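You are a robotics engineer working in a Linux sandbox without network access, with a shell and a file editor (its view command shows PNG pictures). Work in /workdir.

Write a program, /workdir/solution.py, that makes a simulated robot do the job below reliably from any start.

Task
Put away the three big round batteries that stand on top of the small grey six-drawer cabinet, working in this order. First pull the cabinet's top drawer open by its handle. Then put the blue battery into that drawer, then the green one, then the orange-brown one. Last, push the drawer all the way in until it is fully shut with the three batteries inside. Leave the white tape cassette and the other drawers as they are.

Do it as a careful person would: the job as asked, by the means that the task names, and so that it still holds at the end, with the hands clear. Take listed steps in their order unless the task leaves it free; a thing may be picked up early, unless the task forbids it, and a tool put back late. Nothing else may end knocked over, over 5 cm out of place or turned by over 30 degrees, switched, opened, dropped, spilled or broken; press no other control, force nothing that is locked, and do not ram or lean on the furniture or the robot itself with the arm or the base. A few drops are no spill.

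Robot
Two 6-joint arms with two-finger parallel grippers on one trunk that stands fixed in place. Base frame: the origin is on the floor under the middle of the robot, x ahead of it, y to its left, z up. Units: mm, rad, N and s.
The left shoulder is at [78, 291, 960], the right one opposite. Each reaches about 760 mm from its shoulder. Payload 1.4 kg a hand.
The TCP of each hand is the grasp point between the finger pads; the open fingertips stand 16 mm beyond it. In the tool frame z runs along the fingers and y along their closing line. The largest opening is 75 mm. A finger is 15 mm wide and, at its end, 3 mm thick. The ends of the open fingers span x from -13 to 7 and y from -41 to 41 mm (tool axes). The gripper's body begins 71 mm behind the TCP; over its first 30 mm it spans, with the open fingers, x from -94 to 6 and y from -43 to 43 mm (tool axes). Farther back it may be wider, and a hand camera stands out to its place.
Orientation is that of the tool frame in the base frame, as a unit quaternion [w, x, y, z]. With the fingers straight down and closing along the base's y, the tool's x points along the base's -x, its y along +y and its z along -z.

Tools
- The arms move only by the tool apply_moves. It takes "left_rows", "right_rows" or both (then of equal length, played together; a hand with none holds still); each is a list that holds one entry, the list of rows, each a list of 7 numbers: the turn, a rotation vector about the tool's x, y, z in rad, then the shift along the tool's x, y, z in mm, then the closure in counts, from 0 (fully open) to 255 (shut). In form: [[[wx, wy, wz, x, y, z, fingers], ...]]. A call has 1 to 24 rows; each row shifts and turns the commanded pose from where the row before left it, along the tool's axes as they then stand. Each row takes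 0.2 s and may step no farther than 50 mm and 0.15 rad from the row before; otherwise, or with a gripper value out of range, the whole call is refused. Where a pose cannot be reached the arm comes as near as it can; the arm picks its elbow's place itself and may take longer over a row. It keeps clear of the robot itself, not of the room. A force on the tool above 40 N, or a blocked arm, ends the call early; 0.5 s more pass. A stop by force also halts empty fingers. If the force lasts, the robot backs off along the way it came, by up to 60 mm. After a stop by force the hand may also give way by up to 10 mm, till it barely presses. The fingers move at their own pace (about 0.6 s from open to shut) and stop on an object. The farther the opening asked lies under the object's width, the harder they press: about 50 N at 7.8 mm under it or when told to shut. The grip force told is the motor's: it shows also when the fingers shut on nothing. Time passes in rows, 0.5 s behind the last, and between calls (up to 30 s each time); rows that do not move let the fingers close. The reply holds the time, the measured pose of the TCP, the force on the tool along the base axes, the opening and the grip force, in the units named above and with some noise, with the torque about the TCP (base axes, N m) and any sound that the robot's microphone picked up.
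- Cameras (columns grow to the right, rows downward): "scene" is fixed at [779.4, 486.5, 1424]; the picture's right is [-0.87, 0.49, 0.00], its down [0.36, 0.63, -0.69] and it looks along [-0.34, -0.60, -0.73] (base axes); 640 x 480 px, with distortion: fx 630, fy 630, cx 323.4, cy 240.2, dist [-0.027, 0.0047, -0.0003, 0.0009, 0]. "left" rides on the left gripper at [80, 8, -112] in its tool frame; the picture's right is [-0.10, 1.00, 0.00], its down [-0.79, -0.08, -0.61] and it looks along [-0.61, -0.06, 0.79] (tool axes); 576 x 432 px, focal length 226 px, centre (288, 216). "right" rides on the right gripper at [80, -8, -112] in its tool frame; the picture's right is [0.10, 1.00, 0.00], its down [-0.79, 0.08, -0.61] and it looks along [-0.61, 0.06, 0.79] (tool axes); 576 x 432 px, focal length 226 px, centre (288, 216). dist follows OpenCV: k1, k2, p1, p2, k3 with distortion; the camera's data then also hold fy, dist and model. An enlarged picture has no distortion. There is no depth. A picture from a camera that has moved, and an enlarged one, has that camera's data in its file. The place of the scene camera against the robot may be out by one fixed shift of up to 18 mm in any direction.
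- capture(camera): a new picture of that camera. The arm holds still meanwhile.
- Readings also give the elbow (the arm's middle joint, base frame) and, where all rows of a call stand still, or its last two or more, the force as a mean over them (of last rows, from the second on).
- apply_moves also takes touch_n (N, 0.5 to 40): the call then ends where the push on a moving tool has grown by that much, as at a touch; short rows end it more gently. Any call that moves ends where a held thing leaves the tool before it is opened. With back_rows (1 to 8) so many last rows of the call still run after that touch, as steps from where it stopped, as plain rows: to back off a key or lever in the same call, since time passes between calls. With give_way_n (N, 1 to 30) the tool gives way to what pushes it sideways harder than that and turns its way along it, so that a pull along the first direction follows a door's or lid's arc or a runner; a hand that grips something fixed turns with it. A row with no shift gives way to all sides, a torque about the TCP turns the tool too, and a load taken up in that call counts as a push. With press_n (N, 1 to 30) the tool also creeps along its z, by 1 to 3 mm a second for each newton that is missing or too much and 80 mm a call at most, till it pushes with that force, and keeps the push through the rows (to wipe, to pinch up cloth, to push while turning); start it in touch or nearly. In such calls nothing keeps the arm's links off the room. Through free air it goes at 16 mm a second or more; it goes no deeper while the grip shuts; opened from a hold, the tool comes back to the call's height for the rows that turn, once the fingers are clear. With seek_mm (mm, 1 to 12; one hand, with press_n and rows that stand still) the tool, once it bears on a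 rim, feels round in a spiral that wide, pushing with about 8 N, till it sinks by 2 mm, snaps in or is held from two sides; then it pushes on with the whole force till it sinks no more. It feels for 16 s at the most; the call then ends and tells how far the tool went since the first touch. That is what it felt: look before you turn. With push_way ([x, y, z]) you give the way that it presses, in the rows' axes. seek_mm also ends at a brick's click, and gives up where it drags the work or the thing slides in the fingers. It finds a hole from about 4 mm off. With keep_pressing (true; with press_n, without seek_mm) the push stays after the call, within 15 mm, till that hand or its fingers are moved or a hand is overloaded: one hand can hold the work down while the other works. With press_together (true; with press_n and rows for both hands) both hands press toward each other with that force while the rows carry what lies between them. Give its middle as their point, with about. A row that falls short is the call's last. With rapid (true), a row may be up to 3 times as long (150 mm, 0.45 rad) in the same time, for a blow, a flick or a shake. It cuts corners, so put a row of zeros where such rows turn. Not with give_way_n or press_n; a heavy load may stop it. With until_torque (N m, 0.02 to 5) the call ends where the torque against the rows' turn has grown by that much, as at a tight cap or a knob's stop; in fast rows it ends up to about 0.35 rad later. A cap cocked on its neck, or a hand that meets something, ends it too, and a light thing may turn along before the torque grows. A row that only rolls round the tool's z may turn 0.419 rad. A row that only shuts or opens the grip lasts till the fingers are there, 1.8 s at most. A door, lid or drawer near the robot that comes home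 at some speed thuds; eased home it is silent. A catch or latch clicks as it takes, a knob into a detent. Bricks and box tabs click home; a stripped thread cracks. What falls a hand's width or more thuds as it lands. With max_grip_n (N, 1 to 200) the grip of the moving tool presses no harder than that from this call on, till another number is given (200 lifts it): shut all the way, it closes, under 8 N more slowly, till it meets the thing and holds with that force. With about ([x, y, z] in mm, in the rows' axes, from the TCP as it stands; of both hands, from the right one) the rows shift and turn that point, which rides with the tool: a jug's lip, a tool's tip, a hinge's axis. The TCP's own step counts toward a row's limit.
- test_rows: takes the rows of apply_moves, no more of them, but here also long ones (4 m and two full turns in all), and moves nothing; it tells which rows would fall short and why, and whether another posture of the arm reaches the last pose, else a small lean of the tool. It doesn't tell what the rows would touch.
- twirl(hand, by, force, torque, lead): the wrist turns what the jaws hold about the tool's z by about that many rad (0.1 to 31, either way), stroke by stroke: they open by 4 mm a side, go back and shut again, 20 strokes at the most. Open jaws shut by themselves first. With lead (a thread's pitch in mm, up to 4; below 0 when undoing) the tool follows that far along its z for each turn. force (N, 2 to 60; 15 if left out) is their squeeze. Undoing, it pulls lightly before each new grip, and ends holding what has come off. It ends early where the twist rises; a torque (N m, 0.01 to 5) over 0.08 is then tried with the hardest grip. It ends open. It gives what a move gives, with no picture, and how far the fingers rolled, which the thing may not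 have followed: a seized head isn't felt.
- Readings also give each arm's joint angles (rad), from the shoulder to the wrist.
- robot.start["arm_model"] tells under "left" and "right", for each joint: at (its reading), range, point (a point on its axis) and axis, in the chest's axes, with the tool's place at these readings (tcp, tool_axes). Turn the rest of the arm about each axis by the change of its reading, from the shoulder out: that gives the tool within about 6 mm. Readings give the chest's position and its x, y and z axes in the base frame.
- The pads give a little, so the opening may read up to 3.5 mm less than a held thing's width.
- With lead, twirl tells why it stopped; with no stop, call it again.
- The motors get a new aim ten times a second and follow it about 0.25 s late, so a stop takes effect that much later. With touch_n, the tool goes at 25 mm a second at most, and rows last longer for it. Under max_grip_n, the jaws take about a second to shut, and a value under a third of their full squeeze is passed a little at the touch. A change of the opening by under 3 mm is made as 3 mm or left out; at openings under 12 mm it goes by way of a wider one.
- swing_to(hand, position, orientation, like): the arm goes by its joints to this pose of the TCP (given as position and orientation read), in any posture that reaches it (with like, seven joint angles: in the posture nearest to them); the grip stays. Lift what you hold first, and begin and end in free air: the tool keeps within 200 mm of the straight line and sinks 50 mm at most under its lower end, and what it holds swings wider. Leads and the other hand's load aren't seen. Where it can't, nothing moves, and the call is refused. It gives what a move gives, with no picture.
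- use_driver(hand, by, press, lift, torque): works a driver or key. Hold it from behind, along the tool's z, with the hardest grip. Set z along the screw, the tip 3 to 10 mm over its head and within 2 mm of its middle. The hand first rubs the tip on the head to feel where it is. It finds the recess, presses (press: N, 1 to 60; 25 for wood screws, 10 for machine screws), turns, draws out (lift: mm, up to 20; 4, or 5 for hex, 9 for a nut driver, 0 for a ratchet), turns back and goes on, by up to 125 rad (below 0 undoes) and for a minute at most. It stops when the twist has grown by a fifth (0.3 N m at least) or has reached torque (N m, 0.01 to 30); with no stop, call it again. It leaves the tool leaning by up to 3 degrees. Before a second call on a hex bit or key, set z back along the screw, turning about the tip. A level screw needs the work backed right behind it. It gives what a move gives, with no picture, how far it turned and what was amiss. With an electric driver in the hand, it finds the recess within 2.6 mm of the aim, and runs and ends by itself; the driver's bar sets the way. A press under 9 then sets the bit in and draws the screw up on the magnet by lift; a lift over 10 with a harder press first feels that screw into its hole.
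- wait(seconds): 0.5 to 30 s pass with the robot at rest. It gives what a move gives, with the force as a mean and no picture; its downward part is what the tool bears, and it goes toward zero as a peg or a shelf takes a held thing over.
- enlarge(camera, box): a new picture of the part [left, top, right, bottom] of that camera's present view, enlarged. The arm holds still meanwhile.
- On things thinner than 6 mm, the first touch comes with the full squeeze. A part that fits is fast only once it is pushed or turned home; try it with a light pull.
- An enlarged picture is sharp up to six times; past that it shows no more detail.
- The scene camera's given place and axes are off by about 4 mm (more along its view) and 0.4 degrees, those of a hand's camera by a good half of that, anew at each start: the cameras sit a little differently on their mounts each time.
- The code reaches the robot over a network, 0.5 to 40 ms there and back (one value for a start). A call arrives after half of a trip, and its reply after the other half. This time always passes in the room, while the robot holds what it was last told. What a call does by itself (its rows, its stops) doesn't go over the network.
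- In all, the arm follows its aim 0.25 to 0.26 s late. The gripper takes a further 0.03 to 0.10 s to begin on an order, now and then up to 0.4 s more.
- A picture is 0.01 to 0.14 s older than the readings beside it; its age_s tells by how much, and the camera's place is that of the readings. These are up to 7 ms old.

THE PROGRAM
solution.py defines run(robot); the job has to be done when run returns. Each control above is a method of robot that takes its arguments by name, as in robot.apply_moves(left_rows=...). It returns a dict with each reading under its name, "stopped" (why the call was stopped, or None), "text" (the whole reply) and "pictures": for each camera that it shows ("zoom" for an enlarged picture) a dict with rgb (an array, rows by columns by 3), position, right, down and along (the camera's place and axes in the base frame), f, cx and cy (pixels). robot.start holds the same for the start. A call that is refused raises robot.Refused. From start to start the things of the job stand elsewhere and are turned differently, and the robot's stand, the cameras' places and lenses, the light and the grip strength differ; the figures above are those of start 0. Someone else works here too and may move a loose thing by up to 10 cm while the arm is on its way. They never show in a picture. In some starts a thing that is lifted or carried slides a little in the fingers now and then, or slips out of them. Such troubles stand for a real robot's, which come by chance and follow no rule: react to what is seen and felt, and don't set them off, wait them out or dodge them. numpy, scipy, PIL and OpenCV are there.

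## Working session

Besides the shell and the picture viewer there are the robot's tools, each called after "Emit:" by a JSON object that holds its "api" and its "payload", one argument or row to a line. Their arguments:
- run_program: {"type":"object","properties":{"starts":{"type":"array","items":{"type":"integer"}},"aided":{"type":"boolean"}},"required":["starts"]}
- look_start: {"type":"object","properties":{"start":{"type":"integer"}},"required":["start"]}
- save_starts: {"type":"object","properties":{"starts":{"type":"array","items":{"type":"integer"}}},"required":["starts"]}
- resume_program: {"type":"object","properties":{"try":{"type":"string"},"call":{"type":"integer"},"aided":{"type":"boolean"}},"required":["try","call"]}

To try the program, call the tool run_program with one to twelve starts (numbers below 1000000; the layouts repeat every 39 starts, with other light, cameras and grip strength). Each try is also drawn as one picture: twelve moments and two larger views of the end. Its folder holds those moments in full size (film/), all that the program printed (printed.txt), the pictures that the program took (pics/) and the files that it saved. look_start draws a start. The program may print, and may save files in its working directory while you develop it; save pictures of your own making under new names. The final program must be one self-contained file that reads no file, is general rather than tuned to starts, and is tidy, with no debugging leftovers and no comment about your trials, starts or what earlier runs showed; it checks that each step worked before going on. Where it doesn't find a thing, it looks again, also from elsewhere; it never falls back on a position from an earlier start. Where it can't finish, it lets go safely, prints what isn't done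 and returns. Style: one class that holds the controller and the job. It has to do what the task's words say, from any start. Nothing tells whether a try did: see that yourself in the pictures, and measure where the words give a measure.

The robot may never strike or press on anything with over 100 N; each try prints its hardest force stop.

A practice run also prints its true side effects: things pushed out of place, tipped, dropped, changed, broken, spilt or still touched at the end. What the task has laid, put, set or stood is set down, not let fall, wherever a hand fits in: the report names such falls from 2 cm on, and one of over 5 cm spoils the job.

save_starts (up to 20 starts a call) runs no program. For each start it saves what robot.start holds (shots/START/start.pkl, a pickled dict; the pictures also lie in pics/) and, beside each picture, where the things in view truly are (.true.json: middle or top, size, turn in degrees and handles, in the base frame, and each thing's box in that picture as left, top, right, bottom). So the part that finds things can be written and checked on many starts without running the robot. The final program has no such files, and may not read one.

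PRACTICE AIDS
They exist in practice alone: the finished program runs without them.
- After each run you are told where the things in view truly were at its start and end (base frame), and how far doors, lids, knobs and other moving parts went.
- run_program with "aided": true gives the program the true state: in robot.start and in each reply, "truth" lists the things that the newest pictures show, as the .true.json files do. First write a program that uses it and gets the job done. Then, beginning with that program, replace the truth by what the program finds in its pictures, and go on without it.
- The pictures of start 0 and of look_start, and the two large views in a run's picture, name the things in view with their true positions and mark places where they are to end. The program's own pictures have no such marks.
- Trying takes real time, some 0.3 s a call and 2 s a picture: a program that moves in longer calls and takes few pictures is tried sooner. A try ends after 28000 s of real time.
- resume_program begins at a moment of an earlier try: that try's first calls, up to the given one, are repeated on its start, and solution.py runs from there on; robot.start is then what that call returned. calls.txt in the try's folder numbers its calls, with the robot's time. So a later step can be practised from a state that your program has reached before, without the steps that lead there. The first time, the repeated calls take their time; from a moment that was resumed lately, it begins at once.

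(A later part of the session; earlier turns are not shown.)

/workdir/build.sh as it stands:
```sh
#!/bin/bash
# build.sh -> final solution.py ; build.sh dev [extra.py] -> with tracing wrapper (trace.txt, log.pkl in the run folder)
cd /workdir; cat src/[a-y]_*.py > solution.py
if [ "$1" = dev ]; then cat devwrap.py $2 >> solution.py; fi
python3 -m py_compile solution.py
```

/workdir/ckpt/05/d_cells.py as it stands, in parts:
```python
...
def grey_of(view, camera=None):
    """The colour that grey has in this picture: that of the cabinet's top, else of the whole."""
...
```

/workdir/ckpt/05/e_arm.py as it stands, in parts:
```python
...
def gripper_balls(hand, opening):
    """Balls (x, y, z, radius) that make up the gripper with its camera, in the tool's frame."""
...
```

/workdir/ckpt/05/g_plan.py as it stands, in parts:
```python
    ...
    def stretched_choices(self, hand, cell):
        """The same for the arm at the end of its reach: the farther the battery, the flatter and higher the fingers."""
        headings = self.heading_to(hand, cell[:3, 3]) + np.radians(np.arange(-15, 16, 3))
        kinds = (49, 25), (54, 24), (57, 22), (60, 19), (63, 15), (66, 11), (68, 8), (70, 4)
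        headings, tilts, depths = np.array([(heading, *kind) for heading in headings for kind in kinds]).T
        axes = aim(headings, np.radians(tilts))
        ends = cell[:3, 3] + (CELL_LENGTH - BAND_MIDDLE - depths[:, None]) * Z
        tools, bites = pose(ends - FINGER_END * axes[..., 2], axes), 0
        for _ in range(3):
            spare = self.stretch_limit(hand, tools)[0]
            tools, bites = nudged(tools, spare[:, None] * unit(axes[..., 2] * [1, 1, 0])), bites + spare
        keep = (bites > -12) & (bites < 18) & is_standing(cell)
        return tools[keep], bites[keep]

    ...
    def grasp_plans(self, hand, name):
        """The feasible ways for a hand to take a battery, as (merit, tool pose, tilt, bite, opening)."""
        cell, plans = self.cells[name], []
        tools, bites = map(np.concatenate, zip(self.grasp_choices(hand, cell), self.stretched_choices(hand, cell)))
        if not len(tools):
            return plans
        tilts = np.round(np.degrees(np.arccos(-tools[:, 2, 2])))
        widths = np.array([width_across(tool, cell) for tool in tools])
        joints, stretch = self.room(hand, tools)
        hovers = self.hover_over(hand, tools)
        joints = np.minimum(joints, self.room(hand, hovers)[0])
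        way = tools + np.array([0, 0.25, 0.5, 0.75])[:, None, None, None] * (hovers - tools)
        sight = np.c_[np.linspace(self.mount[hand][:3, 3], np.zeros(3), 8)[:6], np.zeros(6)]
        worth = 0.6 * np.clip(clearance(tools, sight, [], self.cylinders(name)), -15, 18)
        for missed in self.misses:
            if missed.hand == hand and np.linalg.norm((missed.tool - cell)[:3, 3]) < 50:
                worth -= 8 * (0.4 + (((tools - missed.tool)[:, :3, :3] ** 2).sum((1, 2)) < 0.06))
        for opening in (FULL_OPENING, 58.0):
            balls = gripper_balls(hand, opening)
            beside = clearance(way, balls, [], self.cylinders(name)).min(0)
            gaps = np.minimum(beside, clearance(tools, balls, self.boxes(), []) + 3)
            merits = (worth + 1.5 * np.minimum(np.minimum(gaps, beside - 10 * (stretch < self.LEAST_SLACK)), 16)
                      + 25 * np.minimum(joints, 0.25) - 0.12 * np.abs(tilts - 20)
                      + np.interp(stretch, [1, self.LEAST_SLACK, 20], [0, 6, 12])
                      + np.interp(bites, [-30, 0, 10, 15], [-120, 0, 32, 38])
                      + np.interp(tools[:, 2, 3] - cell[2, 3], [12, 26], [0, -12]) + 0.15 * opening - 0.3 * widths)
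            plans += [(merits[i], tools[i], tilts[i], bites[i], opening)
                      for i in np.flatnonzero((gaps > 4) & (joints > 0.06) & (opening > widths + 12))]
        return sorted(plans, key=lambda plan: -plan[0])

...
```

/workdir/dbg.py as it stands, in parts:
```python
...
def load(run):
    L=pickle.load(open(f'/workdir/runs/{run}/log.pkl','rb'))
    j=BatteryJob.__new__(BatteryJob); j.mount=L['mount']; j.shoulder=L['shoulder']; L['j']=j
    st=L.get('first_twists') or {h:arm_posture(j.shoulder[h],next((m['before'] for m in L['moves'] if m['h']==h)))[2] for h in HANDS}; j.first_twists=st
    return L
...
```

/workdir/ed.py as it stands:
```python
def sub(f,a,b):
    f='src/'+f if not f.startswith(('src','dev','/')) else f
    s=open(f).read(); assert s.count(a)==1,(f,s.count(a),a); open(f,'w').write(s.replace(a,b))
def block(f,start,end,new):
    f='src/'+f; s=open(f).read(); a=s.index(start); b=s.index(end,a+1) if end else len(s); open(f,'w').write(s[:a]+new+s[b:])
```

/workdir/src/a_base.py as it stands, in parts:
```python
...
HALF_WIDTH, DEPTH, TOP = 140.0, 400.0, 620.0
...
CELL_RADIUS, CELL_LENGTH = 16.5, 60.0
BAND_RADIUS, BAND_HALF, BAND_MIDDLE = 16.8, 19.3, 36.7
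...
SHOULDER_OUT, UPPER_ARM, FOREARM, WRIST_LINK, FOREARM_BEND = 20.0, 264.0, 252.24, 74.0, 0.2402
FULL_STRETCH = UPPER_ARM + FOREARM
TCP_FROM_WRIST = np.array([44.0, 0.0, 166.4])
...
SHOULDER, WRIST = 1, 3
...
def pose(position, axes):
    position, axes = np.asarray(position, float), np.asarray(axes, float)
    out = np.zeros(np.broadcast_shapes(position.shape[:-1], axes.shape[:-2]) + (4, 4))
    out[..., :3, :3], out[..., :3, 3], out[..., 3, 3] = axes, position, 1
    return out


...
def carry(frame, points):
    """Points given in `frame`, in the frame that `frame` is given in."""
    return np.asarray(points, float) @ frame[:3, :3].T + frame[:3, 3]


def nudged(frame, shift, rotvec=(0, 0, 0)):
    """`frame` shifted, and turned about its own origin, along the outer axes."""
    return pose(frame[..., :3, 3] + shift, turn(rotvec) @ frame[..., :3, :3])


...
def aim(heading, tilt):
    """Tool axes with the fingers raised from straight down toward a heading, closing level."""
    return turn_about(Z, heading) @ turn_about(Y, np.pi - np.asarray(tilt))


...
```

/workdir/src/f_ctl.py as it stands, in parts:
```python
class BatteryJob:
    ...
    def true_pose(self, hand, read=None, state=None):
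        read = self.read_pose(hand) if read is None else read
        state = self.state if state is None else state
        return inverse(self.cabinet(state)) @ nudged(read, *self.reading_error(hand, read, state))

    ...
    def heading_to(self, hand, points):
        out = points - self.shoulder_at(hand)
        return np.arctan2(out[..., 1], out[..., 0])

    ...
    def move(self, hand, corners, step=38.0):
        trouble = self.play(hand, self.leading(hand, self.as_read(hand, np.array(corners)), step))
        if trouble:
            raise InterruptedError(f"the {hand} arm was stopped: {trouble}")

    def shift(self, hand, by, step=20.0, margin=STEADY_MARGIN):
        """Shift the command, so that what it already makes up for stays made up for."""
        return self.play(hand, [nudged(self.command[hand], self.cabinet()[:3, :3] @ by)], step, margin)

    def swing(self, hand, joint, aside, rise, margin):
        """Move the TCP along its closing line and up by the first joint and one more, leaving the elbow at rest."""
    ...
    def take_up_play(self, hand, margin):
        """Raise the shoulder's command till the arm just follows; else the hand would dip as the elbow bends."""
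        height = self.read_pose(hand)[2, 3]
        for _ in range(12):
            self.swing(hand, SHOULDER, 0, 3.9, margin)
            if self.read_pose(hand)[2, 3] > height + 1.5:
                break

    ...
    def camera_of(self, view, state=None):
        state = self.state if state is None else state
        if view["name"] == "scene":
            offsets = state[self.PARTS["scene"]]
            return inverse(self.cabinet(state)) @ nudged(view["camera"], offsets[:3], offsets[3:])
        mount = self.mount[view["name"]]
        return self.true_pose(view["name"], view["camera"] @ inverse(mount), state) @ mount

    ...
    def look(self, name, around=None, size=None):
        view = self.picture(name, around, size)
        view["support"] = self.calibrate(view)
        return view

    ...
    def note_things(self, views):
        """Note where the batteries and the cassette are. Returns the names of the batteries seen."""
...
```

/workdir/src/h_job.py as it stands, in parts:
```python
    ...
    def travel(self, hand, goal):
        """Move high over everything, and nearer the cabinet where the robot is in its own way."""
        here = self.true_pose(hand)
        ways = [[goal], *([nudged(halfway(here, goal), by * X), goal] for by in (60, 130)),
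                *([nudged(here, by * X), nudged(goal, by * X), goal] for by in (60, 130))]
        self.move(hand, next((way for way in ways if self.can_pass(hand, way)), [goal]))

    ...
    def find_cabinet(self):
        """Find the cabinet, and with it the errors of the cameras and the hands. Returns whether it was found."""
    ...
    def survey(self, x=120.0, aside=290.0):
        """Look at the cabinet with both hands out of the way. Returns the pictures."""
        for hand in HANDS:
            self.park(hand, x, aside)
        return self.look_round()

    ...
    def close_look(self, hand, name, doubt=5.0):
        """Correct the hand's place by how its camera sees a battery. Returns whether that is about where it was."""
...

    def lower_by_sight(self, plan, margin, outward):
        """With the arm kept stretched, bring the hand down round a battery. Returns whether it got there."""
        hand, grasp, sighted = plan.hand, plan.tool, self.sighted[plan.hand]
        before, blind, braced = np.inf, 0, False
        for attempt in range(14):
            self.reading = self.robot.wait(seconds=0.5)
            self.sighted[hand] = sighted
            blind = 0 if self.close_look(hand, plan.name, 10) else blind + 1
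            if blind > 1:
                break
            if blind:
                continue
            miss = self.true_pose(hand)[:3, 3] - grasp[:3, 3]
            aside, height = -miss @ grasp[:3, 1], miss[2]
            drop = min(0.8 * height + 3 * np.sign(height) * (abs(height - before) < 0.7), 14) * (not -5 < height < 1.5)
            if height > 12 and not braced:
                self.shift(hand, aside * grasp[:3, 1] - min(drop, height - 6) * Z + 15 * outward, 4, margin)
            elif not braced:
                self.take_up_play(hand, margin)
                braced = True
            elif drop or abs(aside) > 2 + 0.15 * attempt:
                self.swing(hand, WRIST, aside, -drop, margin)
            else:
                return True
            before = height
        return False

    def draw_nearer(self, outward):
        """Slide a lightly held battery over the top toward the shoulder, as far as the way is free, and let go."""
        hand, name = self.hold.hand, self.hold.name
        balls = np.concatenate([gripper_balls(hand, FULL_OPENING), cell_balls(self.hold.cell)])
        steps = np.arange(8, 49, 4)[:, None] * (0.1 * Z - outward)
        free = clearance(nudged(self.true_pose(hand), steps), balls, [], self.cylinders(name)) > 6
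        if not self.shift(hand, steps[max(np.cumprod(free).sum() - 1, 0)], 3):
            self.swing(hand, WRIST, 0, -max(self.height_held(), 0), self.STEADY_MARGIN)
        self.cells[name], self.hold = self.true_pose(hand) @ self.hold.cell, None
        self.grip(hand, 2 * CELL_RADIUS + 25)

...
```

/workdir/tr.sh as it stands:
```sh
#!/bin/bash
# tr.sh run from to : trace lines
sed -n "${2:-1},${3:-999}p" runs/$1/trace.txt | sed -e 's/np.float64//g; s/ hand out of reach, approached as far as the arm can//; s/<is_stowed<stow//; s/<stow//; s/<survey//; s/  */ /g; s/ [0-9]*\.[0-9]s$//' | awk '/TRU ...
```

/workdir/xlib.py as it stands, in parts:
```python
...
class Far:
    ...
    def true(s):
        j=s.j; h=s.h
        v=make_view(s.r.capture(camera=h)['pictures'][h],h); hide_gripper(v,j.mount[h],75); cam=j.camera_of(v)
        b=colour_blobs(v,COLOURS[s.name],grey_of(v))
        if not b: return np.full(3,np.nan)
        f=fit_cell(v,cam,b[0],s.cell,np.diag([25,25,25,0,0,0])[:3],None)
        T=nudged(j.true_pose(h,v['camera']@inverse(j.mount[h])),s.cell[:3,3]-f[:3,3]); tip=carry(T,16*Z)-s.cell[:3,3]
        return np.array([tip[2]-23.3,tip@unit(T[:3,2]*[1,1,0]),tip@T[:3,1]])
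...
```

```bash
cd /workdir && ALL=1 W=170 ./tr.sh 046_start55 | grep -vE "calibrate|park|travel" > /tmp/t.txt; grep -n "pick_stretched" /tmp/t.txt | head -3; awk '/plan_pick right.*bite [0-9] .*g m/{f=1} f' /tmp/t.txt | sed -n 3,30p; echo ......;  awk '/plan_pick right.*bite 2 .*o m/{f=1} f' /tmp/t.txt | head -70 | sed 's/<pick_stretched<pick//'
```

```text
91:103 120.3 r 7 move<pick_stretched<pick [233.4 -2.2 715. ] F [-6 -2 4] w 58.0
92:104 123.2 r 12 shift<pick_stretched<pick [259.3 3.1 717.6] F [-10 -2 5] w 58.0
94:107 126.3 r 7 shift<lower_by_sight<pick_stretched<pick [255.2 3.1 700.3] F [-8 -2 4] w 58.0
 > note_things b[-52.5 46.1 546.3] g[253.4 4.4 649.5] o[243. 75.5 649.3] cass [333.6 0.5 640. ]
 > close_look True [218.8 -4.7 754.4] az 10 tilt 70 s [-0.2 -0.1 -1.2]
 > plan_pick right [242.1 2.4 680.8] az 10 tilt 70 bite 4 open 58 room 0 lim [5.5] g m43
103 120.3 r 7 move<pick_stretched<pick [233.4 -2.2 715. ] F [-6 -2 4] w 58.0
104 123.2 r 12 shift<pick_stretched<pick [259.3 3.1 717.6] F [-10 -2 5] w 58.0
 > close_look True [259.1 3.3 717.8] az 10 tilt 73 s [-0.4 0.2 -1. ]
107 126.3 r 7 shift<lower_by_sight<pick_stretched<pick [255.2 3.1 700.3] F [-8 -2 4] w 58.0
 > close_look True [255.2 2.8 699.9] az 10 tilt 73 s [-0.4 -0.2 -1.5]
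110 129.3 r 7 shift<lower_by_sight<pick_stretched<pick [250.7 3.5 687.6] F [3 0 0] w 58.0
 > close_look True [250.1 2.9 687.5] az 10 tilt 73 s [-0.9 -1. -1.5]
113 131.8 r 4 swing<take_up_play<lower_by_sight<pick_stretched<pick [250.8 3.2 688.6] F [0 0 0] w 58.0
114 133.1 r 4 swing<take_up_play<lower_by_sight<pick_stretched<pick [250.5 3.1 688.3] F [-5 -2 2] w 58.0
115 134.4 r 4 swing<take_up_play<lower_by_sight<pick_stretched<pick [251.9 3.3 691.4] F [-4 -1 2] w 58.0
 > close_look True [252. 3.8 691.3] az 10 tilt 73 s [-0.8 -0.5 -1.7]
118 137.3 r 6 swing<lower_by_sight<pick_stretched<pick [250.6 4.3 688.8] F [-3 0 3] w 58.0
 > close_look True [250.4 4.5 689. ] az 10 tilt 72 s [-0.8 -0.4 -1.4]
121 139.9 r 5 swing<lower_by_sight<pick_stretched<pick [247.7 4. 684.6] F [-2 -2 2] w 58.0
 > close_look True [247.4 3.7 684.5] az 10 tilt 70 s [-1. -0.8 -1.5]
124 142.4 r 4 swing<lower_by_sight<pick_stretched<pick [245.3 3. 680.6] F [-1 0 1] w 58.0
 > close_look True [244.7 3.3 680.3] az 10 tilt 69 s [-1.5 -0.4 -1.8]
127 145.0 r 4 grip<shut_on<pick_stretched<pick [244.6 3.6 680.2] F [-2 -1 0] w 44.8
128 147.3 r 4 grip<shut_on<pick_stretched<pick [242. 3. 674.6] F [-3 0 1] w 30.8
 TRUTH 128 {'slide': 220.6, 'cells': [(-51, 46, 545, 0), (253, 3, 650, 0), (240, 73, 650, 0)]}
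129 152.1 r 21 shift<draw_nearer<pick_stretched<pick [191.4 -5.5 675.5] F [ 6 1 -1] w 30.8
 TRUTH 129 {'slide': 220.6, 'cells': [(-51, 46, 545, 0), (205, -6, 650, 0), (240, 73, 650, 0)]}
130 153.4 r 4 swing<draw_nearer<pick_stretched<pick [191.3 -5.5 675.5] F [6 0 0] w 30.8
 TRUTH 130 {'slide': 220.6, 'cells': [(-51, 46, 545, 0), (204, -6, 650, 0), (240, 73, 650, 0)]}
131 155.8 r 4 grip<draw_nearer<pick_stretched<pick [191.3 -6.7 674.9] F [0 0 0] w 57.8
......
 > plan_pick right [227.2 68.4 681.3] az 15 tilt 70 bite 2 open 75 room 0 lim [4.6] o m43
180 219.3 r 7 move [218.6 63.1 716.5] F [-6 -2 4] w 75.1
181 222.3 r 12 shift [242.9 70. 719.8] F [-8 -3 4] w 75.1
 > close_look True [242.9 70. 719.8] az 15 tilt 73 s [-1.9 -2.1 -0.9]
184 225.3 r 7 shift<lower_by_sight [238.4 69.6 703.6] F [-6 -3 4] w 75.1
 > close_look True [238.3 69. 703.7] az 15 tilt 73 s [-2. -2.8 -0.8]
187 228.4 r 7 shift<lower_by_sight [232.7 68.9 685.8] F [-7 -3 5] w 75.1
 > close_look True [232.3 68.6 685.7] az 15 tilt 72 s [-2.3 -3.2 -1. ]
190 230.8 r 4 swing<take_up_play<lower_by_sight [232.5 68.8 686. ] F [1 0 0] w 75.1
191 232.2 r 4 swing<take_up_play<lower_by_sight [233.2 69.3 687. ] F [ 4 1 -1] w 75.1
192 233.5 r 4 swing<take_up_play<lower_by_sight [233.9 69.4 688.8] F [ 2 2 -1] w 75.1
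 > close_look True [233.4 69.2 688.2] az 15 tilt 73 s [-2.8 -3.3 -1.6]
195 236.1 r 5 swing<lower_by_sight [231. 69.5 683.5] F [ 5 1 -2] w 75.1
 > close_look True [230.5 69.6 683.2] az 15 tilt 72 s [-3.2 -3.2 -1.8]
198 238.6 r 4 swing<lower_by_sight [230.4 69.7 683.1] F [ 3 0 -2] w 75.1
 > close_look True [230.4 69.9 683.2] az 15 tilt 72 s [-3.1 -3. -1.7]
201 241.2 r 5 swing<lower_by_sight [226.4 68.6 676.2] F [-1 -1 -1] w 75.1
 > close_look True [226.2 68.6 675.7] az 15 tilt 70 s [-3.2 -3. -2.3]
204 243.8 r 5 swing<lower_by_sight [230.2 69.6 683.1] F [ 6 2 -2] w 75.1
 > close_look True [230.4 69.7 683.7] az 15 tilt 71 s [-3. -2.9 -1.5]
207 246.3 r 4 swing<lower_by_sight [229.6 69.1 682. ] F [1 1 0] w 75.1
 > close_look True [229.4 69.7 681.9] az 15 tilt 71 s [-3.1 -2.3 -1.6]
210 248.9 r 4 grip<shut_on [228.2 69.4 679.7] F [ 5 1 -3] w 45.0
211 251.3 r 4 grip<shut_on [227.7 69.4 678.7] F [-5 -1 2] w 26.1
 TRUTH 211 {'slide': 220.6, 'cells': [(-51, 46, 545, 0), (-61, -9, 545, 0), (248, 73, 650, 0)]}
212 252.8 r 4 grip<shut_on [228.1 69.6 679.2] F [ 5 1 -2] w 58.1
213 254.1 r 4 swing<take_up_play [228.5 69.5 680.5] F [-3 -1 1] w 58.1
214 255.5 r 4 swing<take_up_play [229.1 69.9 682. ] F [-6 -1 2] w 58.1
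215 258.2 r 11 shift [218.1 66.4 708. ] F [ 8 2 -4] w 58.1
 > note_things b[-52.5 45.5 546.1] g[-61.7 -8.5 546.1] o[247.5 72.7 650. ] cass [333.2 0.3 640. ]
 > plan_pick right [227.6 67.2 681.3] az 15 tilt 70 bite -6 open 75 room -0 lim [5.6] o m1
224 272.9 r 4 move<hover<pick [201.9 58.8 752.5] F [-5 -2 2] w 75.1
 > note_things b[-53.2 46.1 546.2] g[-62. -9.5 546.2] o[247.4 72.3 650. ] cass [333.6 0.6 640. ]
 > close_look True [199.8 57.1 752. ] az 15 tilt 69 s [-1.9 -1.8 -1.1]
 > plan_pick right [227.6 66.9 681.3] az 15 tilt 70 bite -5 open 75 room -0 lim [4.6] o m2
228 275.7 r 7 move [218.1 62.6 716.9] F [-6 -2 4] w 75.1
229 278.6 r 12 shift [243. 68.6 718.1] F [-9 -3 4] w 75.1
 > close_look True [242.7 69.2 718.1] az 15 tilt 73 s [-2.1 -1.1 -1.1]
232 281.7 r 7 shift<lower_by_sight [240.5 70. 706. ] F [0 0 2] w 75.1
 > close_look True [240.4 69. 705.8] az 15 tilt 73 s [-2.2 -2.1 -1.1]
235 284.8 r 7 shift<lower_by_sight [234.6 67.9 689.5] F [-2 0 3] w 75.1
 > close_look True [234.6 67.6 689.6] az 15 tilt 72 s [-2.2 -2.6 -1. ]
238 287.2 r 4 swing<take_up_play<lower_by_sight [234.8 67.6 689.9] F [2 0 0] w 75.1
239 288.5 r 4 swing<take_up_play<lower_by_sight [235. 67.3 690.4] F [-7 -3 3] w 75.1
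240 289.9 r 4 swing<take_up_play<lower_by_sight [236.4 67.8 693.1] F [ 3 0 -2] w 75.1
 > close_look True [236.3 67.7 692.3] az 15 tilt 73 s [-2.2 -2.7 -1.7]
243 292.7 r 6 swing<lower_by_sight [233.3 67.8 687.2] F [-6 -2 4] w 75.1
 > close_look True [233.7 68. 687.5] az 15 tilt 71 s [-1.9 -2.6 -1.4]
246 295.4 r 5 swing<lower_by_sight [230.5 68. 681.9] F [ 3 0 -1] w 75.1
 > close_look True [229.9 67.4 681.2] az 15 tilt 70 s [-2.5 -3.2 -2. ]
249 298.0 r 4 grip<shut_on [229.6 67.5 680.9] F [ 1 0 -1] w 45.0
250 300.3 r 4 grip<shut_on [228.6 68.3 679.8] F [ 4 1 -2] w 25.9
 TRUTH 250 {'slide': 220.6, 'cells': [(-51, 46, 545, 0), (-61, -9, 545, 0), (249, 73, 650, 0)]}
251 302.3 r 4 grip<shut_on [230.4 67.6 682.6] F [ 3 1 -1] w 58.0
252 303.6 r 4 swing<take_up_play [230.2 67.9 682.7] F [-2 -1 2] w 58.0
253 305.0 r 4 swing<take_up_play [227.8 67.8 678.9] F [-3 -1 0] w 58.0
254 306.3 r 4 swing<take_up_play [229.8 67.8 681.7] F [-2 -1 0] w 58.0
255 307.6 r 4 swing<take_up_play [231.4 68. 685.2] F [ 1 0 -2] w 58.0
256 310.4 r 11 shift [219.6 64.8 710.3] F [ 7 2 -4] w 58.0
 > note_things b[-52.7 45.5 546.1] g[-61.4 -8.5 546.1] o[247.9 71.5 650. ] cass [333.3 0.3 640. ]
 > plan_pick right [227.9 66. 681.3] az 15 tilt 70 bite -6 open 75 room -0 lim [5.7] o m-11
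265 324.3 r 4 move<hover<pick [203.1 57.9 751.5] F [-5 -2 4] w 75.1
 > note_things b[-53.2 47. 546.2] g[-61.9 -9.4 546.2] o[248. 71.3 650. ] cass [333.6 0.6 640. ]
 > close_look True [201. 55.7 750.4] az 15 tilt 69 s [-1.8 -1.8 -1.2]
 > plan_pick right [227.9 65.8 681.3] az 15 tilt 70 bite -6 open 75 room -0 lim [4.7] o m-11
269 327.1 r 7 move [218.4 60.8 715.1] F [-7 -2 4] w 75.1
270 330.0 r 12 shift [244.9 67.9 717.6] F [-8 -2 4] w 75.1
 > close_look True [244.6 68.2 717.9] az 15 tilt 73 s [-2.2 -1.5 -0.9]
273 333.1 r 7 shift<lower_by_sight [240.1 67.7 701.8] F [-8 -3 5] w 75.1
 > close_look True [240.3 67.1 701.9] az 15 tilt 73 s [-2. -2.1 -0.8]
```

```bash
cd /workdir && cat > /tmp/r.py <<'EOF'
import numpy as np
src=''.join(open(f'/workdir/src/{f}').read() for f in('a_base.py','b_view.py','c_cab.py','d_cells.py','e_arm.py'))
exec(src)
balls=gripper_balls('right',58)
for t in (66,68,70,72,73,74,75,76,78,80):
    o=[]
    for z in (672,676,680,683,686,688,690):
        ax=aim(0,np.radians(t)); 
        j4=-ax@(TCP_FROM_WRIST+74*Z); up=z+j4[2]-960
        r=20+np.sqrt(FULL_STRETCH**2-up**2)-j4[0]
        e=np.linspace([7,0,16],[-10,0,14.5],60)@ax.T+[r,0,z]
        ok=e[:,2]<679
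        low=((balls[:,:3]@ax.T)[:,2]-balls[:,3]).min()+z-620
        o.append(f'{e[ok,0].max() if ok.any() else 0:6.1f}/{low:3.0f}')
    print(t,*o)
EOF
python3 /tmp/r.py; python3 - <<'EOF'
import json,glob,numpy as np
for n in (16,1,10,19,6,36,11,38,18,27,30,35):
    things={}
    for f in glob.glob(f'/workdir/shots/{n}/pics/*.true.json')+glob.glob(f'/workdir/shots/{n}/*.true.json'):
        d=json.load(open(f)); d=d if isinstance(d,list) else d.get('things',d)
        for x in d: things[(x['name'],tuple(x.get('centre',[0])))]=x
    dr=[x for k,x in things.items() if k[0]=='top manuals cabinet drawer']
    if not dr: print(n,'no drawer'); continue
    x=dr[0]; a=-np.array(x['axis']); o=np.array(x['handles'][0])+40*a
    R=np.array([[a[0],a[1]],[-a[1],a[0]]])
    out=[]
    for k,c in things.items():
        if k[0]=='d cell':
            p=np.array(c['centre'][:2]); r=[np.hypot(*(p-[60,s])) for s in(300,-300)]
            if min(r)>708: 
                s=np.array([60,300 if r[0]<r[1] else -300]); u=(p-s)/min(r)
                out.append(f"{min(r):.1f} at {(R@(p-o[:2])).round()} cam {(R@(p-158*u-o[:2])).round()}")
    print(n,out)
EOF
```

```text
66  733.0/  7  734.1/ 11  733.8/ 15  733.7/ 18  733.5/ 21  733.3/ 23  733.1/ 25
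68  735.3/  2  736.3/  6  736.3/ 10  736.3/ 13  736.2/ 16  736.2/ 18  736.2/ 20
70  737.3/ -3  738.1/  1  738.4/  5  738.5/  8  738.7/ 11  738.7/ 13  738.8/ 15
72  738.7/ -9  739.6/ -5  740.0/ -1  740.3/  2  740.6/  5  740.8/  7  741.0/  9
73  739.3/-11  740.2/ -7  740.7/ -3  741.1/ -0  741.5/  3  741.7/  5  741.9/  7
74  739.7/-14  740.6/-10  741.3/ -6  741.8/ -3  742.2/  0  742.5/  2  742.8/  4
75  740.0/-16  741.0/-12  741.7/ -8  742.3/ -5  742.8/ -2  743.2/ -0    0.0/  2
76  740.2/-19  741.2/-15  742.1/-11  742.7/ -8  743.3/ -5  743.7/ -3    0.0/ -1
78  740.3/-24  741.4/-20  742.5/-16  743.3/-13  744.1/-10  744.6/ -8    0.0/ -6
80  739.8/-29  741.1/-25  742.4/-21  743.4/-18  744.3/-15  744.9/-13    0.0/-11
16 ['735.3 at [253.   4.] cam [ 98. -25.]', '738.5 at [240.  73.] cam [88. 30.]']
1 ['736.2 at [ 209. -127.] cam [  53. -149.]']
10 ['708.8 at [125. -24.] cam [-19.  42.]', '735.9 at [178. -97.] cam [  28. -147.]']
19 ['732.4 at [177. -55.] cam [  27. -104.]']
6 ['731.0 at [ 97. -31.] cam [-47. -96.]']
36 ['727.6 at [149.  34.] cam [ 4. 96.]']
11 ['726.7 at [221.  -5.] cam [ 71. -54.]']
38 ['721.0 at [ 165. -105.] cam [  15. -154.]']
18 ['712.3 at [227. 122.] cam [ 83. 188.]']
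27 ['711.8 at [216. -40.] cam [ 64. -82.]']
30 ['712.2 at [139.  50.] cam [ -7. 110.]']
35 ['711.7 at [129. -22.] cam [-15.  43.]']
```

```bash
cd /workdir && cat > x8.py <<'EOF'
def exp(j,s):
    hand,name='right','blue'
    j.find_cabinet(); j.note_things(j.survey()); v=j.look(hand); j.grey[hand]=grey_of(v,j.camera_of(v))
    c=j.cells[name]; balls=gripper_balls(hand,75)
    for tilt in (76,73):
        ax=aim(j.heading_to(hand,c[:3,3]),np.radians(tilt)); T=pose(c[:3,3]-12*ax[:,2]+45*Z,ax)
        j.travel(hand,nudged(T,60*Z)); j.look(hand); j.move(hand,[T],10)
        for k in range(11):
            ok=j.close_look(hand,name,5); P=j.true_pose(hand)
            low=(carry(P,balls[:,:3])[:,2]-balls[:,3]).min()-TOP
            print(f"{'' if ok else '?'}z {P[2,3]:.1f} t {np.degrees(np.arccos(-P[2,2])):.1f} low {low:.1f} cam {carry(P,j.mount[hand][:3,3])[[0,2]]} Fz {j.reading[hand+'_ft_force'][2]}")
            j.shift(hand,-4*Z,4)
        j.shift(hand,70*Z,8)
DEV_HOOK='j.run=lambda j=j,s=s: exp(j,s)'
EOF
./build.sh dev x8.py
```

```text
(no output)
```

Emit:
{"api": "run_program", "payload": {
  "starts": [55],
  "aided": true
}}

```text
start 55: the program ran to its end; ended at 63 s after 67 calls; force stops 0; side effects: none; picture: runs/047_start55/film.png
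truly, at the start (base frame, mm): top manuals cabinet drawer middle [648.0, -170.0, 537.0], slid to 0.0 (shut 0.0, open 315.0); d cell middle [716.0, -147.0, 650.0], turned 177.0 degrees; d cell middle [783.0, -166.0, 650.0], turned 167.0 degrees; d cell middle [770.0, -97.0, 650.0], turned 155.0 degrees; dehumidifier power button middle [562.0, -615.0, 920.0], slid to -0.0 (shut 0.0, open 4.0)
truly, at the end (base frame, mm): top manuals cabinet drawer middle [648.0, -170.0, 537.0], slid to 0.0 (shut 0.0, open 315.0); d cell middle [716.0, -147.0, 650.0], turned 177.0 degrees; d cell middle [783.0, -166.0, 650.0], turned 167.0 degrees; d cell middle [770.0, -97.0, 650.0], turned 155.0 degrees; new label tape cassette middle [862.0, -170.0, 630.0], turned 90.0 degrees; second manuals cabinet drawer middle [648.0, -170.0, 441.0], slid to 0.0 (shut 0.0, open 315.0); dehumidifier plug middle [906.0, -380.0, 800.0], turned -90.0 degrees; dehumidifier cord middle [831.0, -450.0, 684.0]; third manuals cabinet drawer middle [648.0, -170.0, 345.0], slid to 0.0 (shut 0.0, open 315.0); furnace burner door middle [248.0, 443.0, 1160.0], turned to 0.0 degrees (shut 0.0, open 100.0)
truly, parts that move: top manuals cabinet drawer slides from 0 (shut) to 315 (open) mm: 0 at the start, 0 to 0 on the way, 0 at the end; dehumidifier power button slides from 0 (shut) to 4 (open) mm: -0 at the start, -0 to -0 on the way, -0 at the end; furnace burner door turns from 0 (shut) to 100 (open) degrees: 0 at the start, 0 to 0 on the way, 0 at the end; furnace service switch turns from 0 (shut) to 50 (open) degrees: 50 at the start, 50 to 50 on the way, 50 at the end; second manuals cabinet drawer slides from 0 (shut) to 315 (open) mm: 0 at the start, 0 to 0 on the way, 0 at the end; third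 manuals cabinet drawer slides from 0 (shut) to 315 (open) mm: 0 at the start, 0 to 0 on the way, 0 at the end; fourth manuals cabinet drawer slides from 0 (shut) to 315 (open) mm: 0 at the start, 0 to 0 on the way, 0 at the end
z 704.9 t 75.8 low 14.4 cam [ 52.3 655.4] Fz 3.5
z 702.2 t 76.0 low 11.3 cam [ 53.2 652.3] Fz 3.3
z 698.0 t 75.9 low 7.3 cam [ 52.8 648.3] Fz 2.7
z 695.4 t 76.0 low 4.5 cam [ 54.1 645.5] Fz 3.4
z 690.3 t 75.9 low -0.4 cam [ 53.6 640.6] Fz 4.1
z 689.7 t 76.1 low -1.6 cam [ 55.3 639.5] Fz 5.1
z 691.3 t 76.7 low -1.4 cam [ 58.5 639.8] Fz 6.0
z 692.4 t 77.0 low -1.2 cam [ 60.9 640.1] Fz 8.4
z 693.2 t 77.3 low -1.1 cam [ 62.9 640.3] Fz 10.5
z 694.3 t 77.8 low -1.1 cam [ 65.5 640.4] Fz 12.7
z 695.5 t 78.2 low -0.8 cam [ 68.7 640.8] Fz 13.8
z 705.9 t 72.7 low 23.5 cam [ 52.  663.5] Fz 2.6
z 701.2 t 72.6 low 18.9 cam [ 51.7 658.9] Fz 3.8
z 697.8 t 72.7 low 15.4 cam [ 52.  655.4] Fz 2.6
z 692.7 t 72.6 low 10.4 cam [ 52.  650.4] Fz 2.1
z 688.5 t 72.7 low 6.1 cam [ 52.8 646.2] Fz 2.9
z 684.3 t 72.7 low 1.9 cam [ 52.7 641.9] Fz 3.4
z 681.2 t 72.7 low -1.4 cam [ 52.3 638.6] Fz 3.7
z 682.7 t 73.2 low -1.2 cam [ 55.8 639. ] Fz 6.5
z 683.6 t 73.7 low -1.4 cam [ 58.4 638.9] Fz 7.8
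z 684.4 t 74.0 low -1.4 cam [ 60.1 639. ] Fz 10.3
z 685.2 t 74.2 low -1.3 cam [ 63.1 639.2] Fz 11.1
```

```bash
cd /workdir && cat > /tmp/e.py <<'EOF'
from ed import *
block('h_job.py','    def lower_by_sight(','    def draw_nearer(','''    def lower_by_sight(self, plan, margin, outward):
        """With the arm kept stretched, bring the wrist down to its height by the shoulder and then
        the fingers down round a battery by the wrist. Returns whether they got there."""
        hand, grasp, sighted = plan.hand, plan.tool, self.sighted[plan.hand]
        wrist = -TCP_FROM_WRIST - WRIST_LINK * Z
        before, blind, braced = np.inf, 0, False
        for attempt in range(18):
            self.reading = self.robot.wait(seconds=0.5)
            self.sighted[hand] = sighted
            blind = 0 if self.close_look(hand, plan.name, 10) else blind + 1
            if blind > 1:
                break
            if blind:
                continue
            miss = self.true_pose(hand) - grasp
            aside, height = -miss[:3, 3] @ grasp[:3, 1], miss[2, 3] if braced else carry(miss, wrist)[2] + 3
            drop = min(0.8 * height + 3 * np.sign(height) * (abs(height - before) < 0.7), 14)
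            if not braced and height > 2.5:
                self.shift(hand, aside * grasp[:3, 1] - drop * Z + 15 * outward, 4, margin)
            elif not braced:
                self.take_up_play(hand, margin)
                braced = True
            elif not -5 < height < 1.5:
                self.swing(hand, WRIST, aside, -drop, margin)
            elif abs(aside) > 1.5 + 0.15 * attempt:
                self.swing(hand, WRIST, aside, 0, margin)
            else:
                return True
            before = height
        return False

''')
sub('h_job.py','(0.1 * Z - outward)','(0.15 * Z - outward)')
sub('g_plan.py','(66, 11), (68, 8), (70, 4)','(66, 11), (69, 7), (71, 4), (73, 0), (75, 2), (77, 2)')
sub('g_plan.py','''            merits = (worth + 1.5 * np.minimum(np.minimum(gaps, beside - 10 * (stretch < self.LEAST_SLACK)), 16)
''','''            leeway = np.where(stretch < self.LEAST_SLACK, np.minimum(beside - 10, 10 + gaps / 3), gaps)
            merits = (worth + 1.5 * np.minimum(leeway, 16)
''')
sub('g_plan.py','[-30, 0, 10, 15], [-120, 0, 32, 38]','[-30, 7, 10, 15], [-130, 26, 32, 38]')
EOF
python3 /tmp/e.py && ./build.sh dev
```

```text
(no output)
```

Emit:
{"api": "run_program", "payload": {
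  "starts": [55,94,79,19],
  "aided": true
}}

```text
start 55: the program ran to its end; ended at 863 s after 710 calls; force stops 0; side effects: none; picture: runs/048_start55/film.png
truly, at the start (base frame, mm): top manuals cabinet drawer middle [648.0, -170.0, 537.0], slid to 0.0 (shut 0.0, open 315.0); d cell middle [716.0, -147.0, 650.0], turned 177.0 degrees; d cell middle [783.0, -166.0, 650.0], turned 167.0 degrees; d cell middle [770.0, -97.0, 650.0], turned 155.0 degrees; dehumidifier power button middle [562.0, -615.0, 920.0], slid to -0.0 (shut 0.0, open 4.0)
truly, at the end (base frame, mm): top manuals cabinet drawer middle [426.0, -170.0, 537.0], slid to 222.0 (shut 0.0, open 315.0); d cell middle [486.0, -123.0, 545.0], turned -157.0 degrees; top manuals cabinet drawer inside top [499.0, -170.0, 516.0], turned -90.0 degrees; d cell middle [467.0, -181.0, 545.0], turned -135.0 degrees; d cell middle [781.0, -98.0, 650.0], turned 170.0 degrees; dehumidifier power button middle [562.0, -615.0, 920.0], slid to -0.0 (shut 0.0, open 4.0); furnace service switch middle [425.0, 398.0, 780.0], turned to 50.0 degrees (shut 0.0, open 50.0); furnace burner door middle [248.0, 443.0, 1160.0], turned to 0.0 degrees (shut 0.0, open 100.0)
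truly, parts that move: top manuals cabinet drawer slides from 0 (shut) to 315 (open) mm: 0 at the start, 0 to 222 on the way, 222 at the end; dehumidifier power button slides from 0 (shut) to 4 (open) mm: -0 at the start, -0 to -0 on the way, -0 at the end; furnace burner door turns from 0 (shut) to 100 (open) degrees: 0 at the start, 0 to 0 on the way, 0 at the end; furnace service switch turns from 0 (shut) to 50 (open) degrees: 50 at the start, 50 to 50 on the way, 50 at the end; second manuals cabinet drawer slides from 0 (shut) to 315 (open) mm: 0 at the start, 0 to 0 on the way, 0 at the end; third manuals cabinet drawer slides from 0 (shut) to 315 (open) mm: 0 at the start, 0 to 0 on the way, 0 at the end; fourth manuals cabinet drawer slides from 0 (shut) to 315 (open) mm: 0 at the start, 0 to 0 on the way, 0 at the end; fifth manuals cabinet drawer slides from 0 (shut) to 315 (open) mm: 0 at the start, 0 to 0 on the way, 0 at the end
Done: open the top drawer.
Done: put the blue battery in.
Done: put the green battery in.
Not done: put the orange-brown battery in; shut the drawer.

start 94: the program ran to its end; ended at 358 s after 285 calls; force stops 0; side effects: none; picture: runs/048_start94/film.png
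truly, at the start (base frame, mm): top manuals cabinet drawer middle [648.0, -170.0, 537.0], slid to 0.0 (shut 0.0, open 315.0); d cell middle [716.0, -147.0, 650.0], turned 177.0 degrees; d cell middle [783.0, -166.0, 650.0], turned 167.0 degrees; d cell middle [770.0, -97.0, 650.0], turned 155.0 degrees; dehumidifier power button middle [562.0, -615.0, 920.0], slid to -0.0 (shut 0.0, open 4.0)
truly, at the end (base frame, mm): top manuals cabinet drawer middle [648.0, -170.0, 537.0], slid to 0.0 (shut 0.0, open 315.0); dehumidifier power button middle [562.0, -615.0, 920.0], slid to -0.0 (shut 0.0, open 4.0); furnace service switch middle [425.0, 398.0, 780.0], turned to 50.0 degrees (shut 0.0, open 50.0); furnace burner door middle [248.0, 443.0, 1160.0], turned to 0.0 degrees (shut 0.0, open 100.0)
truly, parts that move: top manuals cabinet drawer slides from 0 (shut) to 315 (open) mm: 0 at the start, 0 to 210.4 on the way, 0 at the end; dehumidifier power button slides from 0 (shut) to 4 (open) mm: -0 at the start, -0 to -0 on the way, -0 at the end; second manuals cabinet drawer slides from 0 (shut) to 315 (open) mm: 0 at the start, 0 to 0 on the way, 0 at the end; third manuals cabinet drawer slides from 0 (shut) to 315 (open) mm: 0 at the start, 0 to 0 on the way, 0 at the end; fourth manuals cabinet drawer slides from 0 (shut) to 315 (open) mm: 0 at the start, 0 to 0 on the way, 0 at the end; fifth manuals cabinet drawer slides from 0 (shut) to 315 (open) mm: 0 at the start, 0 to 0 on the way, 0 at the end; furnace burner door turns from 0 (shut) to 100 (open) degrees: 0 at the start, 0 to 0 on the way, 0 at the end; furnace service switch turns from 0 (shut) to 50 (open) degrees: 50 at the start, 50 to 50 on the way, 50 at the end
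Done: open the top drawer.
Done: put the blue battery in.
Done: put the green battery in.
Done: put the orange-brown battery in.
Done: shut the drawer.

start 79: the program ran to its end; ended at 299 s after 238 calls; force stops 0; side effects: none; picture: runs/048_start79/film.png
truly, at the start (base frame, mm): top manuals cabinet drawer middle [698.0, -70.0, 537.0], slid to 0.0 (shut 0.0, open 315.0); d cell middle [789.0, -197.0, 650.0], turned 92.0 degrees; d cell middle [621.0, -68.0, 650.0], turned 101.0 degrees; d cell middle [632.0, 19.0, 650.0], turned 133.0 degrees; dehumidifier power button middle [612.0, -515.0, 920.0], slid to -0.0 (shut 0.0, open 4.0)
truly, at the end (base frame, mm): top manuals cabinet drawer middle [698.0, -70.0, 537.0], slid to 0.0 (shut 0.0, open 315.0); d cell middle [777.0, -27.0, 545.0], turned 112.0 degrees; d cell middle [749.0, -111.0, 545.0], turned 149.0 degrees; d cell middle [705.0, -23.0, 545.0], turned 70.0 degrees; dehumidifier power button middle [612.0, -515.0, 920.0], slid to -0.0 (shut 0.0, open 4.0); furnace burner door middle [298.0, 543.0, 1160.0], turned to 0.0 degrees (shut 0.0, open 100.0)
truly, parts that move: top manuals cabinet drawer slides from 0 (shut) to 315 (open) mm: 0 at the start, 0 to 244.9 on the way, 0 at the end; dehumidifier power button slides from 0 (shut) to 4 (open) mm: -0 at the start, -0 to -0 on the way, -0 at the end; furnace burner door turns from 0 (shut) to 100 (open) degrees: 0 at the start, 0 to 0 on the way, 0 at the end; second manuals cabinet drawer slides from 0 (shut) to 315 (open) mm: 0 at the start, 0 to 0 on the way, 0 at the end; third manuals cabinet drawer slides from 0 (shut) to 315 (open) mm: 0 at the start, 0 to 0 on the way, 0 at the end; fourth manuals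 cabinet drawer slides from 0 (shut) to 315 (open) mm: 0 at the start, 0 to 0 on the way, 0 at the end; fifth manuals cabinet drawer slides from 0 (shut) to 315 (open) mm: 0 at the start, 0 to 0 on the way, 0 at the end; furnace service switch turns from 0 (shut) to 50 (open) degrees: 50 at the start, 50 to 50 on the way, 50 at the end
Done: open the top drawer.
Done: put the blue battery in.
Done: put the green battery in.
Done: put the orange-brown battery in.
Done: shut the drawer.

start 19: the program ran to its end; ended at 81 s after 83 calls; force stops 0; side effects: none; picture: runs/048_start19/film.png
truly, at the start (base frame, mm): top manuals cabinet drawer middle [698.0, -20.0, 537.0], slid to 0.0 (shut 0.0, open 315.0); d cell middle [757.0, -75.0, 650.0], turned -73.0 degrees; d cell middle [664.0, -126.0, 650.0], turned -136.0 degrees; d cell middle [662.0, -45.0, 650.0], turned -52.0 degrees; dehumidifier power button middle [612.0, -465.0, 920.0], slid to -0.0 (shut 0.0, open 4.0)
truly, at the end (base frame, mm): top manuals cabinet drawer middle [454.0, -20.0, 537.0], slid to 244.1 (shut 0.0, open 315.0); d cell middle [757.0, -75.0, 650.0], turned -73.0 degrees; top manuals cabinet drawer inside top [527.0, -20.0, 516.0], turned -90.0 degrees; d cell middle [664.0, -126.0, 650.0], turned -136.0 degrees; d cell middle [662.0, -45.0, 650.0], turned -52.0 degrees; dehumidifier power button middle [612.0, -465.0, 920.0], slid to -0.0 (shut 0.0, open 4.0); furnace service switch middle [475.0, 548.0, 780.0], turned to 50.0 degrees (shut 0.0, open 50.0); furnace burner door middle [298.0, 593.0, 1160.0], turned to 0.0 degrees (shut 0.0, open 100.0)
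truly, parts that move: top manuals cabinet drawer slides from 0 (shut) to 315 (open) mm: 0 at the start, 0 to 244.1 on the way, 244.1 at the end; dehumidifier power button slides from 0 (shut) to 4 (open) mm: -0 at the start, -0 to -0 on the way, -0 at the end; furnace burner door turns from 0 (shut) to 100 (open) degrees: 0 at the start, 0 to 0 on the way, 0 at the end; second manuals cabinet drawer slides from 0 (shut) to 315 (open) mm: 0 at the start, 0 to 0 on the way, 0 at the end; third manuals cabinet drawer slides from 0 (shut) to 315 (open) mm: 0 at the start, 0 to 0 on the way, 0 at the end; fourth manuals cabinet drawer slides from 0 (shut) to 315 (open) mm: 0 at the start, 0 to 0 on the way, 0 at the end; fifth manuals cabinet drawer slides from 0 (shut) to 315 (open) mm: 0 at the start, 0 to 0 on the way, 0 at the end; furnace service switch turns from 0 (shut) to 50 (open) degrees: 50 at the start, 50 to 50 on the way, 50 at the end
Done: open the top drawer.
An attempt was broken off: the blue battery cannot be reached.
An attempt was broken off: the blue battery cannot be reached.
An attempt was broken off: the blue battery cannot be reached.
An attempt was broken off: the blue battery cannot be reached.
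An attempt was broken off: the blue battery cannot be reached.
An attempt was broken off: the blue battery cannot be reached.
An attempt was broken off: the blue battery cannot be reached.
An attempt was broken off: the blue battery cannot be reached.
An attempt was broken off: the blue battery cannot be reached.
An attempt was broken off: the blue battery cannot be reached.
An attempt was broken off: the blue battery cannot be reached.
An attempt was broken off: the blue battery cannot be reached.
Not done: put the blue battery in; put the green battery in; put the orange-brown battery in; shut the drawer.
```

```bash
cd /workdir && python3 chk.py 048 | cut -c1-420; ALL=1 W=170 ./tr.sh 048_start55 | grep -vE "calibrate|park|travel" > /tmp/t.txt; awk '/plan_pick right.*tilt 7.*o m/{f++} f>=2' /tmp/t.txt | head -34 | sed 's/<pick_stretched<pick//'
```

```text
048_start19 | ?? 244.1 [(177, -55, 650, 0), (84, -106, 650, 0), (82, -25, 650, 0)] | [] | weak0 F27 catch25/5 | 47:plan_pick None | 47:plan_pick None | 47:plan_pick None | 47:plan_pick None | 47:plan_pick None | 47:plan_pick None | 47:plan_pick None | 47:plan_pick None | 47:plan_pick None | 47:plan_pick None | 47:plan_pick None | 47:plan_pick None
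048_start55 | ?? 222.0 [(-44, 47, 545, 0), (-63, -11, 545, 0), (251, 72, 650, 0)] | ['r54:31.0', 'r73b9nS:30.6', 'r59:30.4', 'r71b2S:26.3', 'r73b-3S:26.1', 'r73b-4S:25.9', 'r71b-10S:25.9', 'r73b-9S:25.9', 'r73b-9S:25.9', 'r71b-11S:25.9', 'r73b-9S:27.4', 'r73b-9S:25.9', 'r71b-11S:25.9', 'r73b-9S:25.9', 'r73b-9S:25.9'] | weak7 F27 catch26/7 | 126:g moved (254, 4, 650)->(206, -4, 650) | 203:o moved (240, 73, 650)->(250,
048_start79 | OK | ['r77b2S:32.7', 'r59:31.9', 'r38:31.5', 'r32:31.5', 'l44:30.8'] | weak1 F16 catch13/3 | 77:b moved (209, -128, 650)->(161, -134, 650) | 139:shift<put<stow stopped in row 7 (right hand): the held thing left the tool; the comma | 139:still_held False
048_start94 | OK | ['r54:31.1', 'r71b5nS:30.9', 'r54b10:30.4', 'r71b0S:31.6', 'r54b10:32.0'] | weak2 F28 catch27/7 | 132:g moved (253, 5, 650)->(206, -3, 650) | 216:o moved (241, 73, 650)->(195, 60, 650)
 > plan_pick right [227.4 70.4 680. ] az 16 tilt 71 bite 2 open 75 room 0 lim [5.1] o m46
175 216.5 r 8 move [217.4 66. 713. ] F [-7 -1 5] w 75.1
176 219.4 r 12 shift [244.9 73.2 715.5] F [-9 -2 4] w 75.1
 > close_look True [243.7 75.5 715.8] az 16 tilt 74 s [-2.3 2. -0.8]
179 222.5 r 7 shift<lower_by_sight [239.1 74.2 698.9] F [-7 -2 4] w 75.1
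 > close_look True [239. 74.3 699.1] az 16 tilt 73 s [-2.3 2.3 -0.7]
182 225.3 r 6 shift<lower_by_sight [234.3 72.6 686.4] F [ 4 1 -1] w 75.1
 > close_look True [233.3 72.6 685.8] az 16 tilt 73 s [-3.2 2.3 -1.1]
185 227.8 r 4 swing<take_up_play<lower_by_sight [233.2 72.8 686. ] F [-2 0 0] w 75.1
186 229.1 r 4 swing<take_up_play<lower_by_sight [234.1 72.8 687.2] F [ 3 2 -1] w 75.1
187 230.4 r 4 swing<take_up_play<lower_by_sight [234.1 73. 687.6] F [ 1 0 -1] w 75.1
 > close_look True [234. 72.6 686.8] az 16 tilt 74 s [-3.3 1.9 -1.9]
190 233.1 r 5 swing<lower_by_sight [232.3 72.4 683.5] F [ 0 1 -1] w 75.1
 > close_look True [232.3 72. 683.8] az 16 tilt 73 s [-3.3 1.5 -1.5]
193 235.5 r 4 swing<lower_by_sight [231.1 70.9 681.7] F [-2 0 0] w 75.1
 > close_look True [231.2 71.3 681.8] az 16 tilt 72 s [-3.3 1.9 -1.5]
196 238.0 r 4 swing<lower_by_sight [231.2 71.2 681.7] F [-4 -2 1] w 75.1
 > close_look True [231.2 71.3 682. ] az 16 tilt 72 s [-3.3 2. -1.4]
199 240.6 r 5 swing<lower_by_sight [229. 71.9 678.2] F [-1 0 1] w 75.1
 > close_look True [228.9 70.9 677.9] az 16 tilt 71 s [-3.5 1.1 -1.8]
202 243.2 r 4 grip<shut_on [228.5 70.6 677.9] F [-4 -2 2] w 45.0
203 245.6 r 4 grip<shut_on [228.9 70.4 678.2] F [ 1 -1 0] w 26.3
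 TRUTH 203 {'slide': 222.0, 'cells': [(-44, 47, 545, 0), (-63, -11, 545, 0), (250, 73, 650, 0)]}
204 247.1 r 4 grip<shut_on [228.9 70.5 678.3] F [ 4 1 -1] w 58.1
205 248.4 r 4 swing<take_up_play [228.6 70.4 677.6] F [-1 1 0] w 58.1
206 249.8 r 4 swing<take_up_play [228.6 69.8 677.7] F [-3 -1 0] w 58.1
207 251.1 r 4 swing<take_up_play [228.9 70. 678.1] F [ 4 1 -4] w 58.1
208 252.5 r 4 swing<take_up_play [230.1 70. 680.8] F [-3 0 0] w 58.1
209 255.2 r 11 shift [220.6 67. 709.8] F [ 8 2 -4] w 58.1
 > note_things b[-47.2 48.4 546. ] g[-64.4 -11.7 546.2] o[249.2 72. 650. ] cass [333.3 0.6 640. ]
 > plan_pick right [231.5 67.2 684.5] az 15 tilt 73 bite -3 open 75 room -0 lim [5.5] o m10
218 269.8 r 4 move<hover<pick [207. 58.9 758.3] F [-6 -2 3] w 75.1
 > note_things b[-46.8 45.6 546.2] g[-64.5 -11.4 546.2] o[249.4 72. 650. ] cass [333.6 0.6 640. ]
 > close_look True [205.2 57.6 759.2] az 15 tilt 73 s [-1.7 -1.3 0.9]
```

```bash
cd /workdir && cat > /tmp/e.py <<'EOF'
from ed import *
sub('g_plan.py','''        ends = cell[:3, 3] + (CELL_LENGTH - BAND_MIDDLE - depths[:, None]) * Z
''','''        ends = cell[:3, 3] + (TOP + CELL_LENGTH - depths[:, None] - cell[2, 3]) * Z
''')
sub('g_plan.py','[12, 26], [0, -12])','[12, 24], [0, -11])')
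EOF
python3 /tmp/e.py && ./build.sh dev
```

```text
(no output)
```

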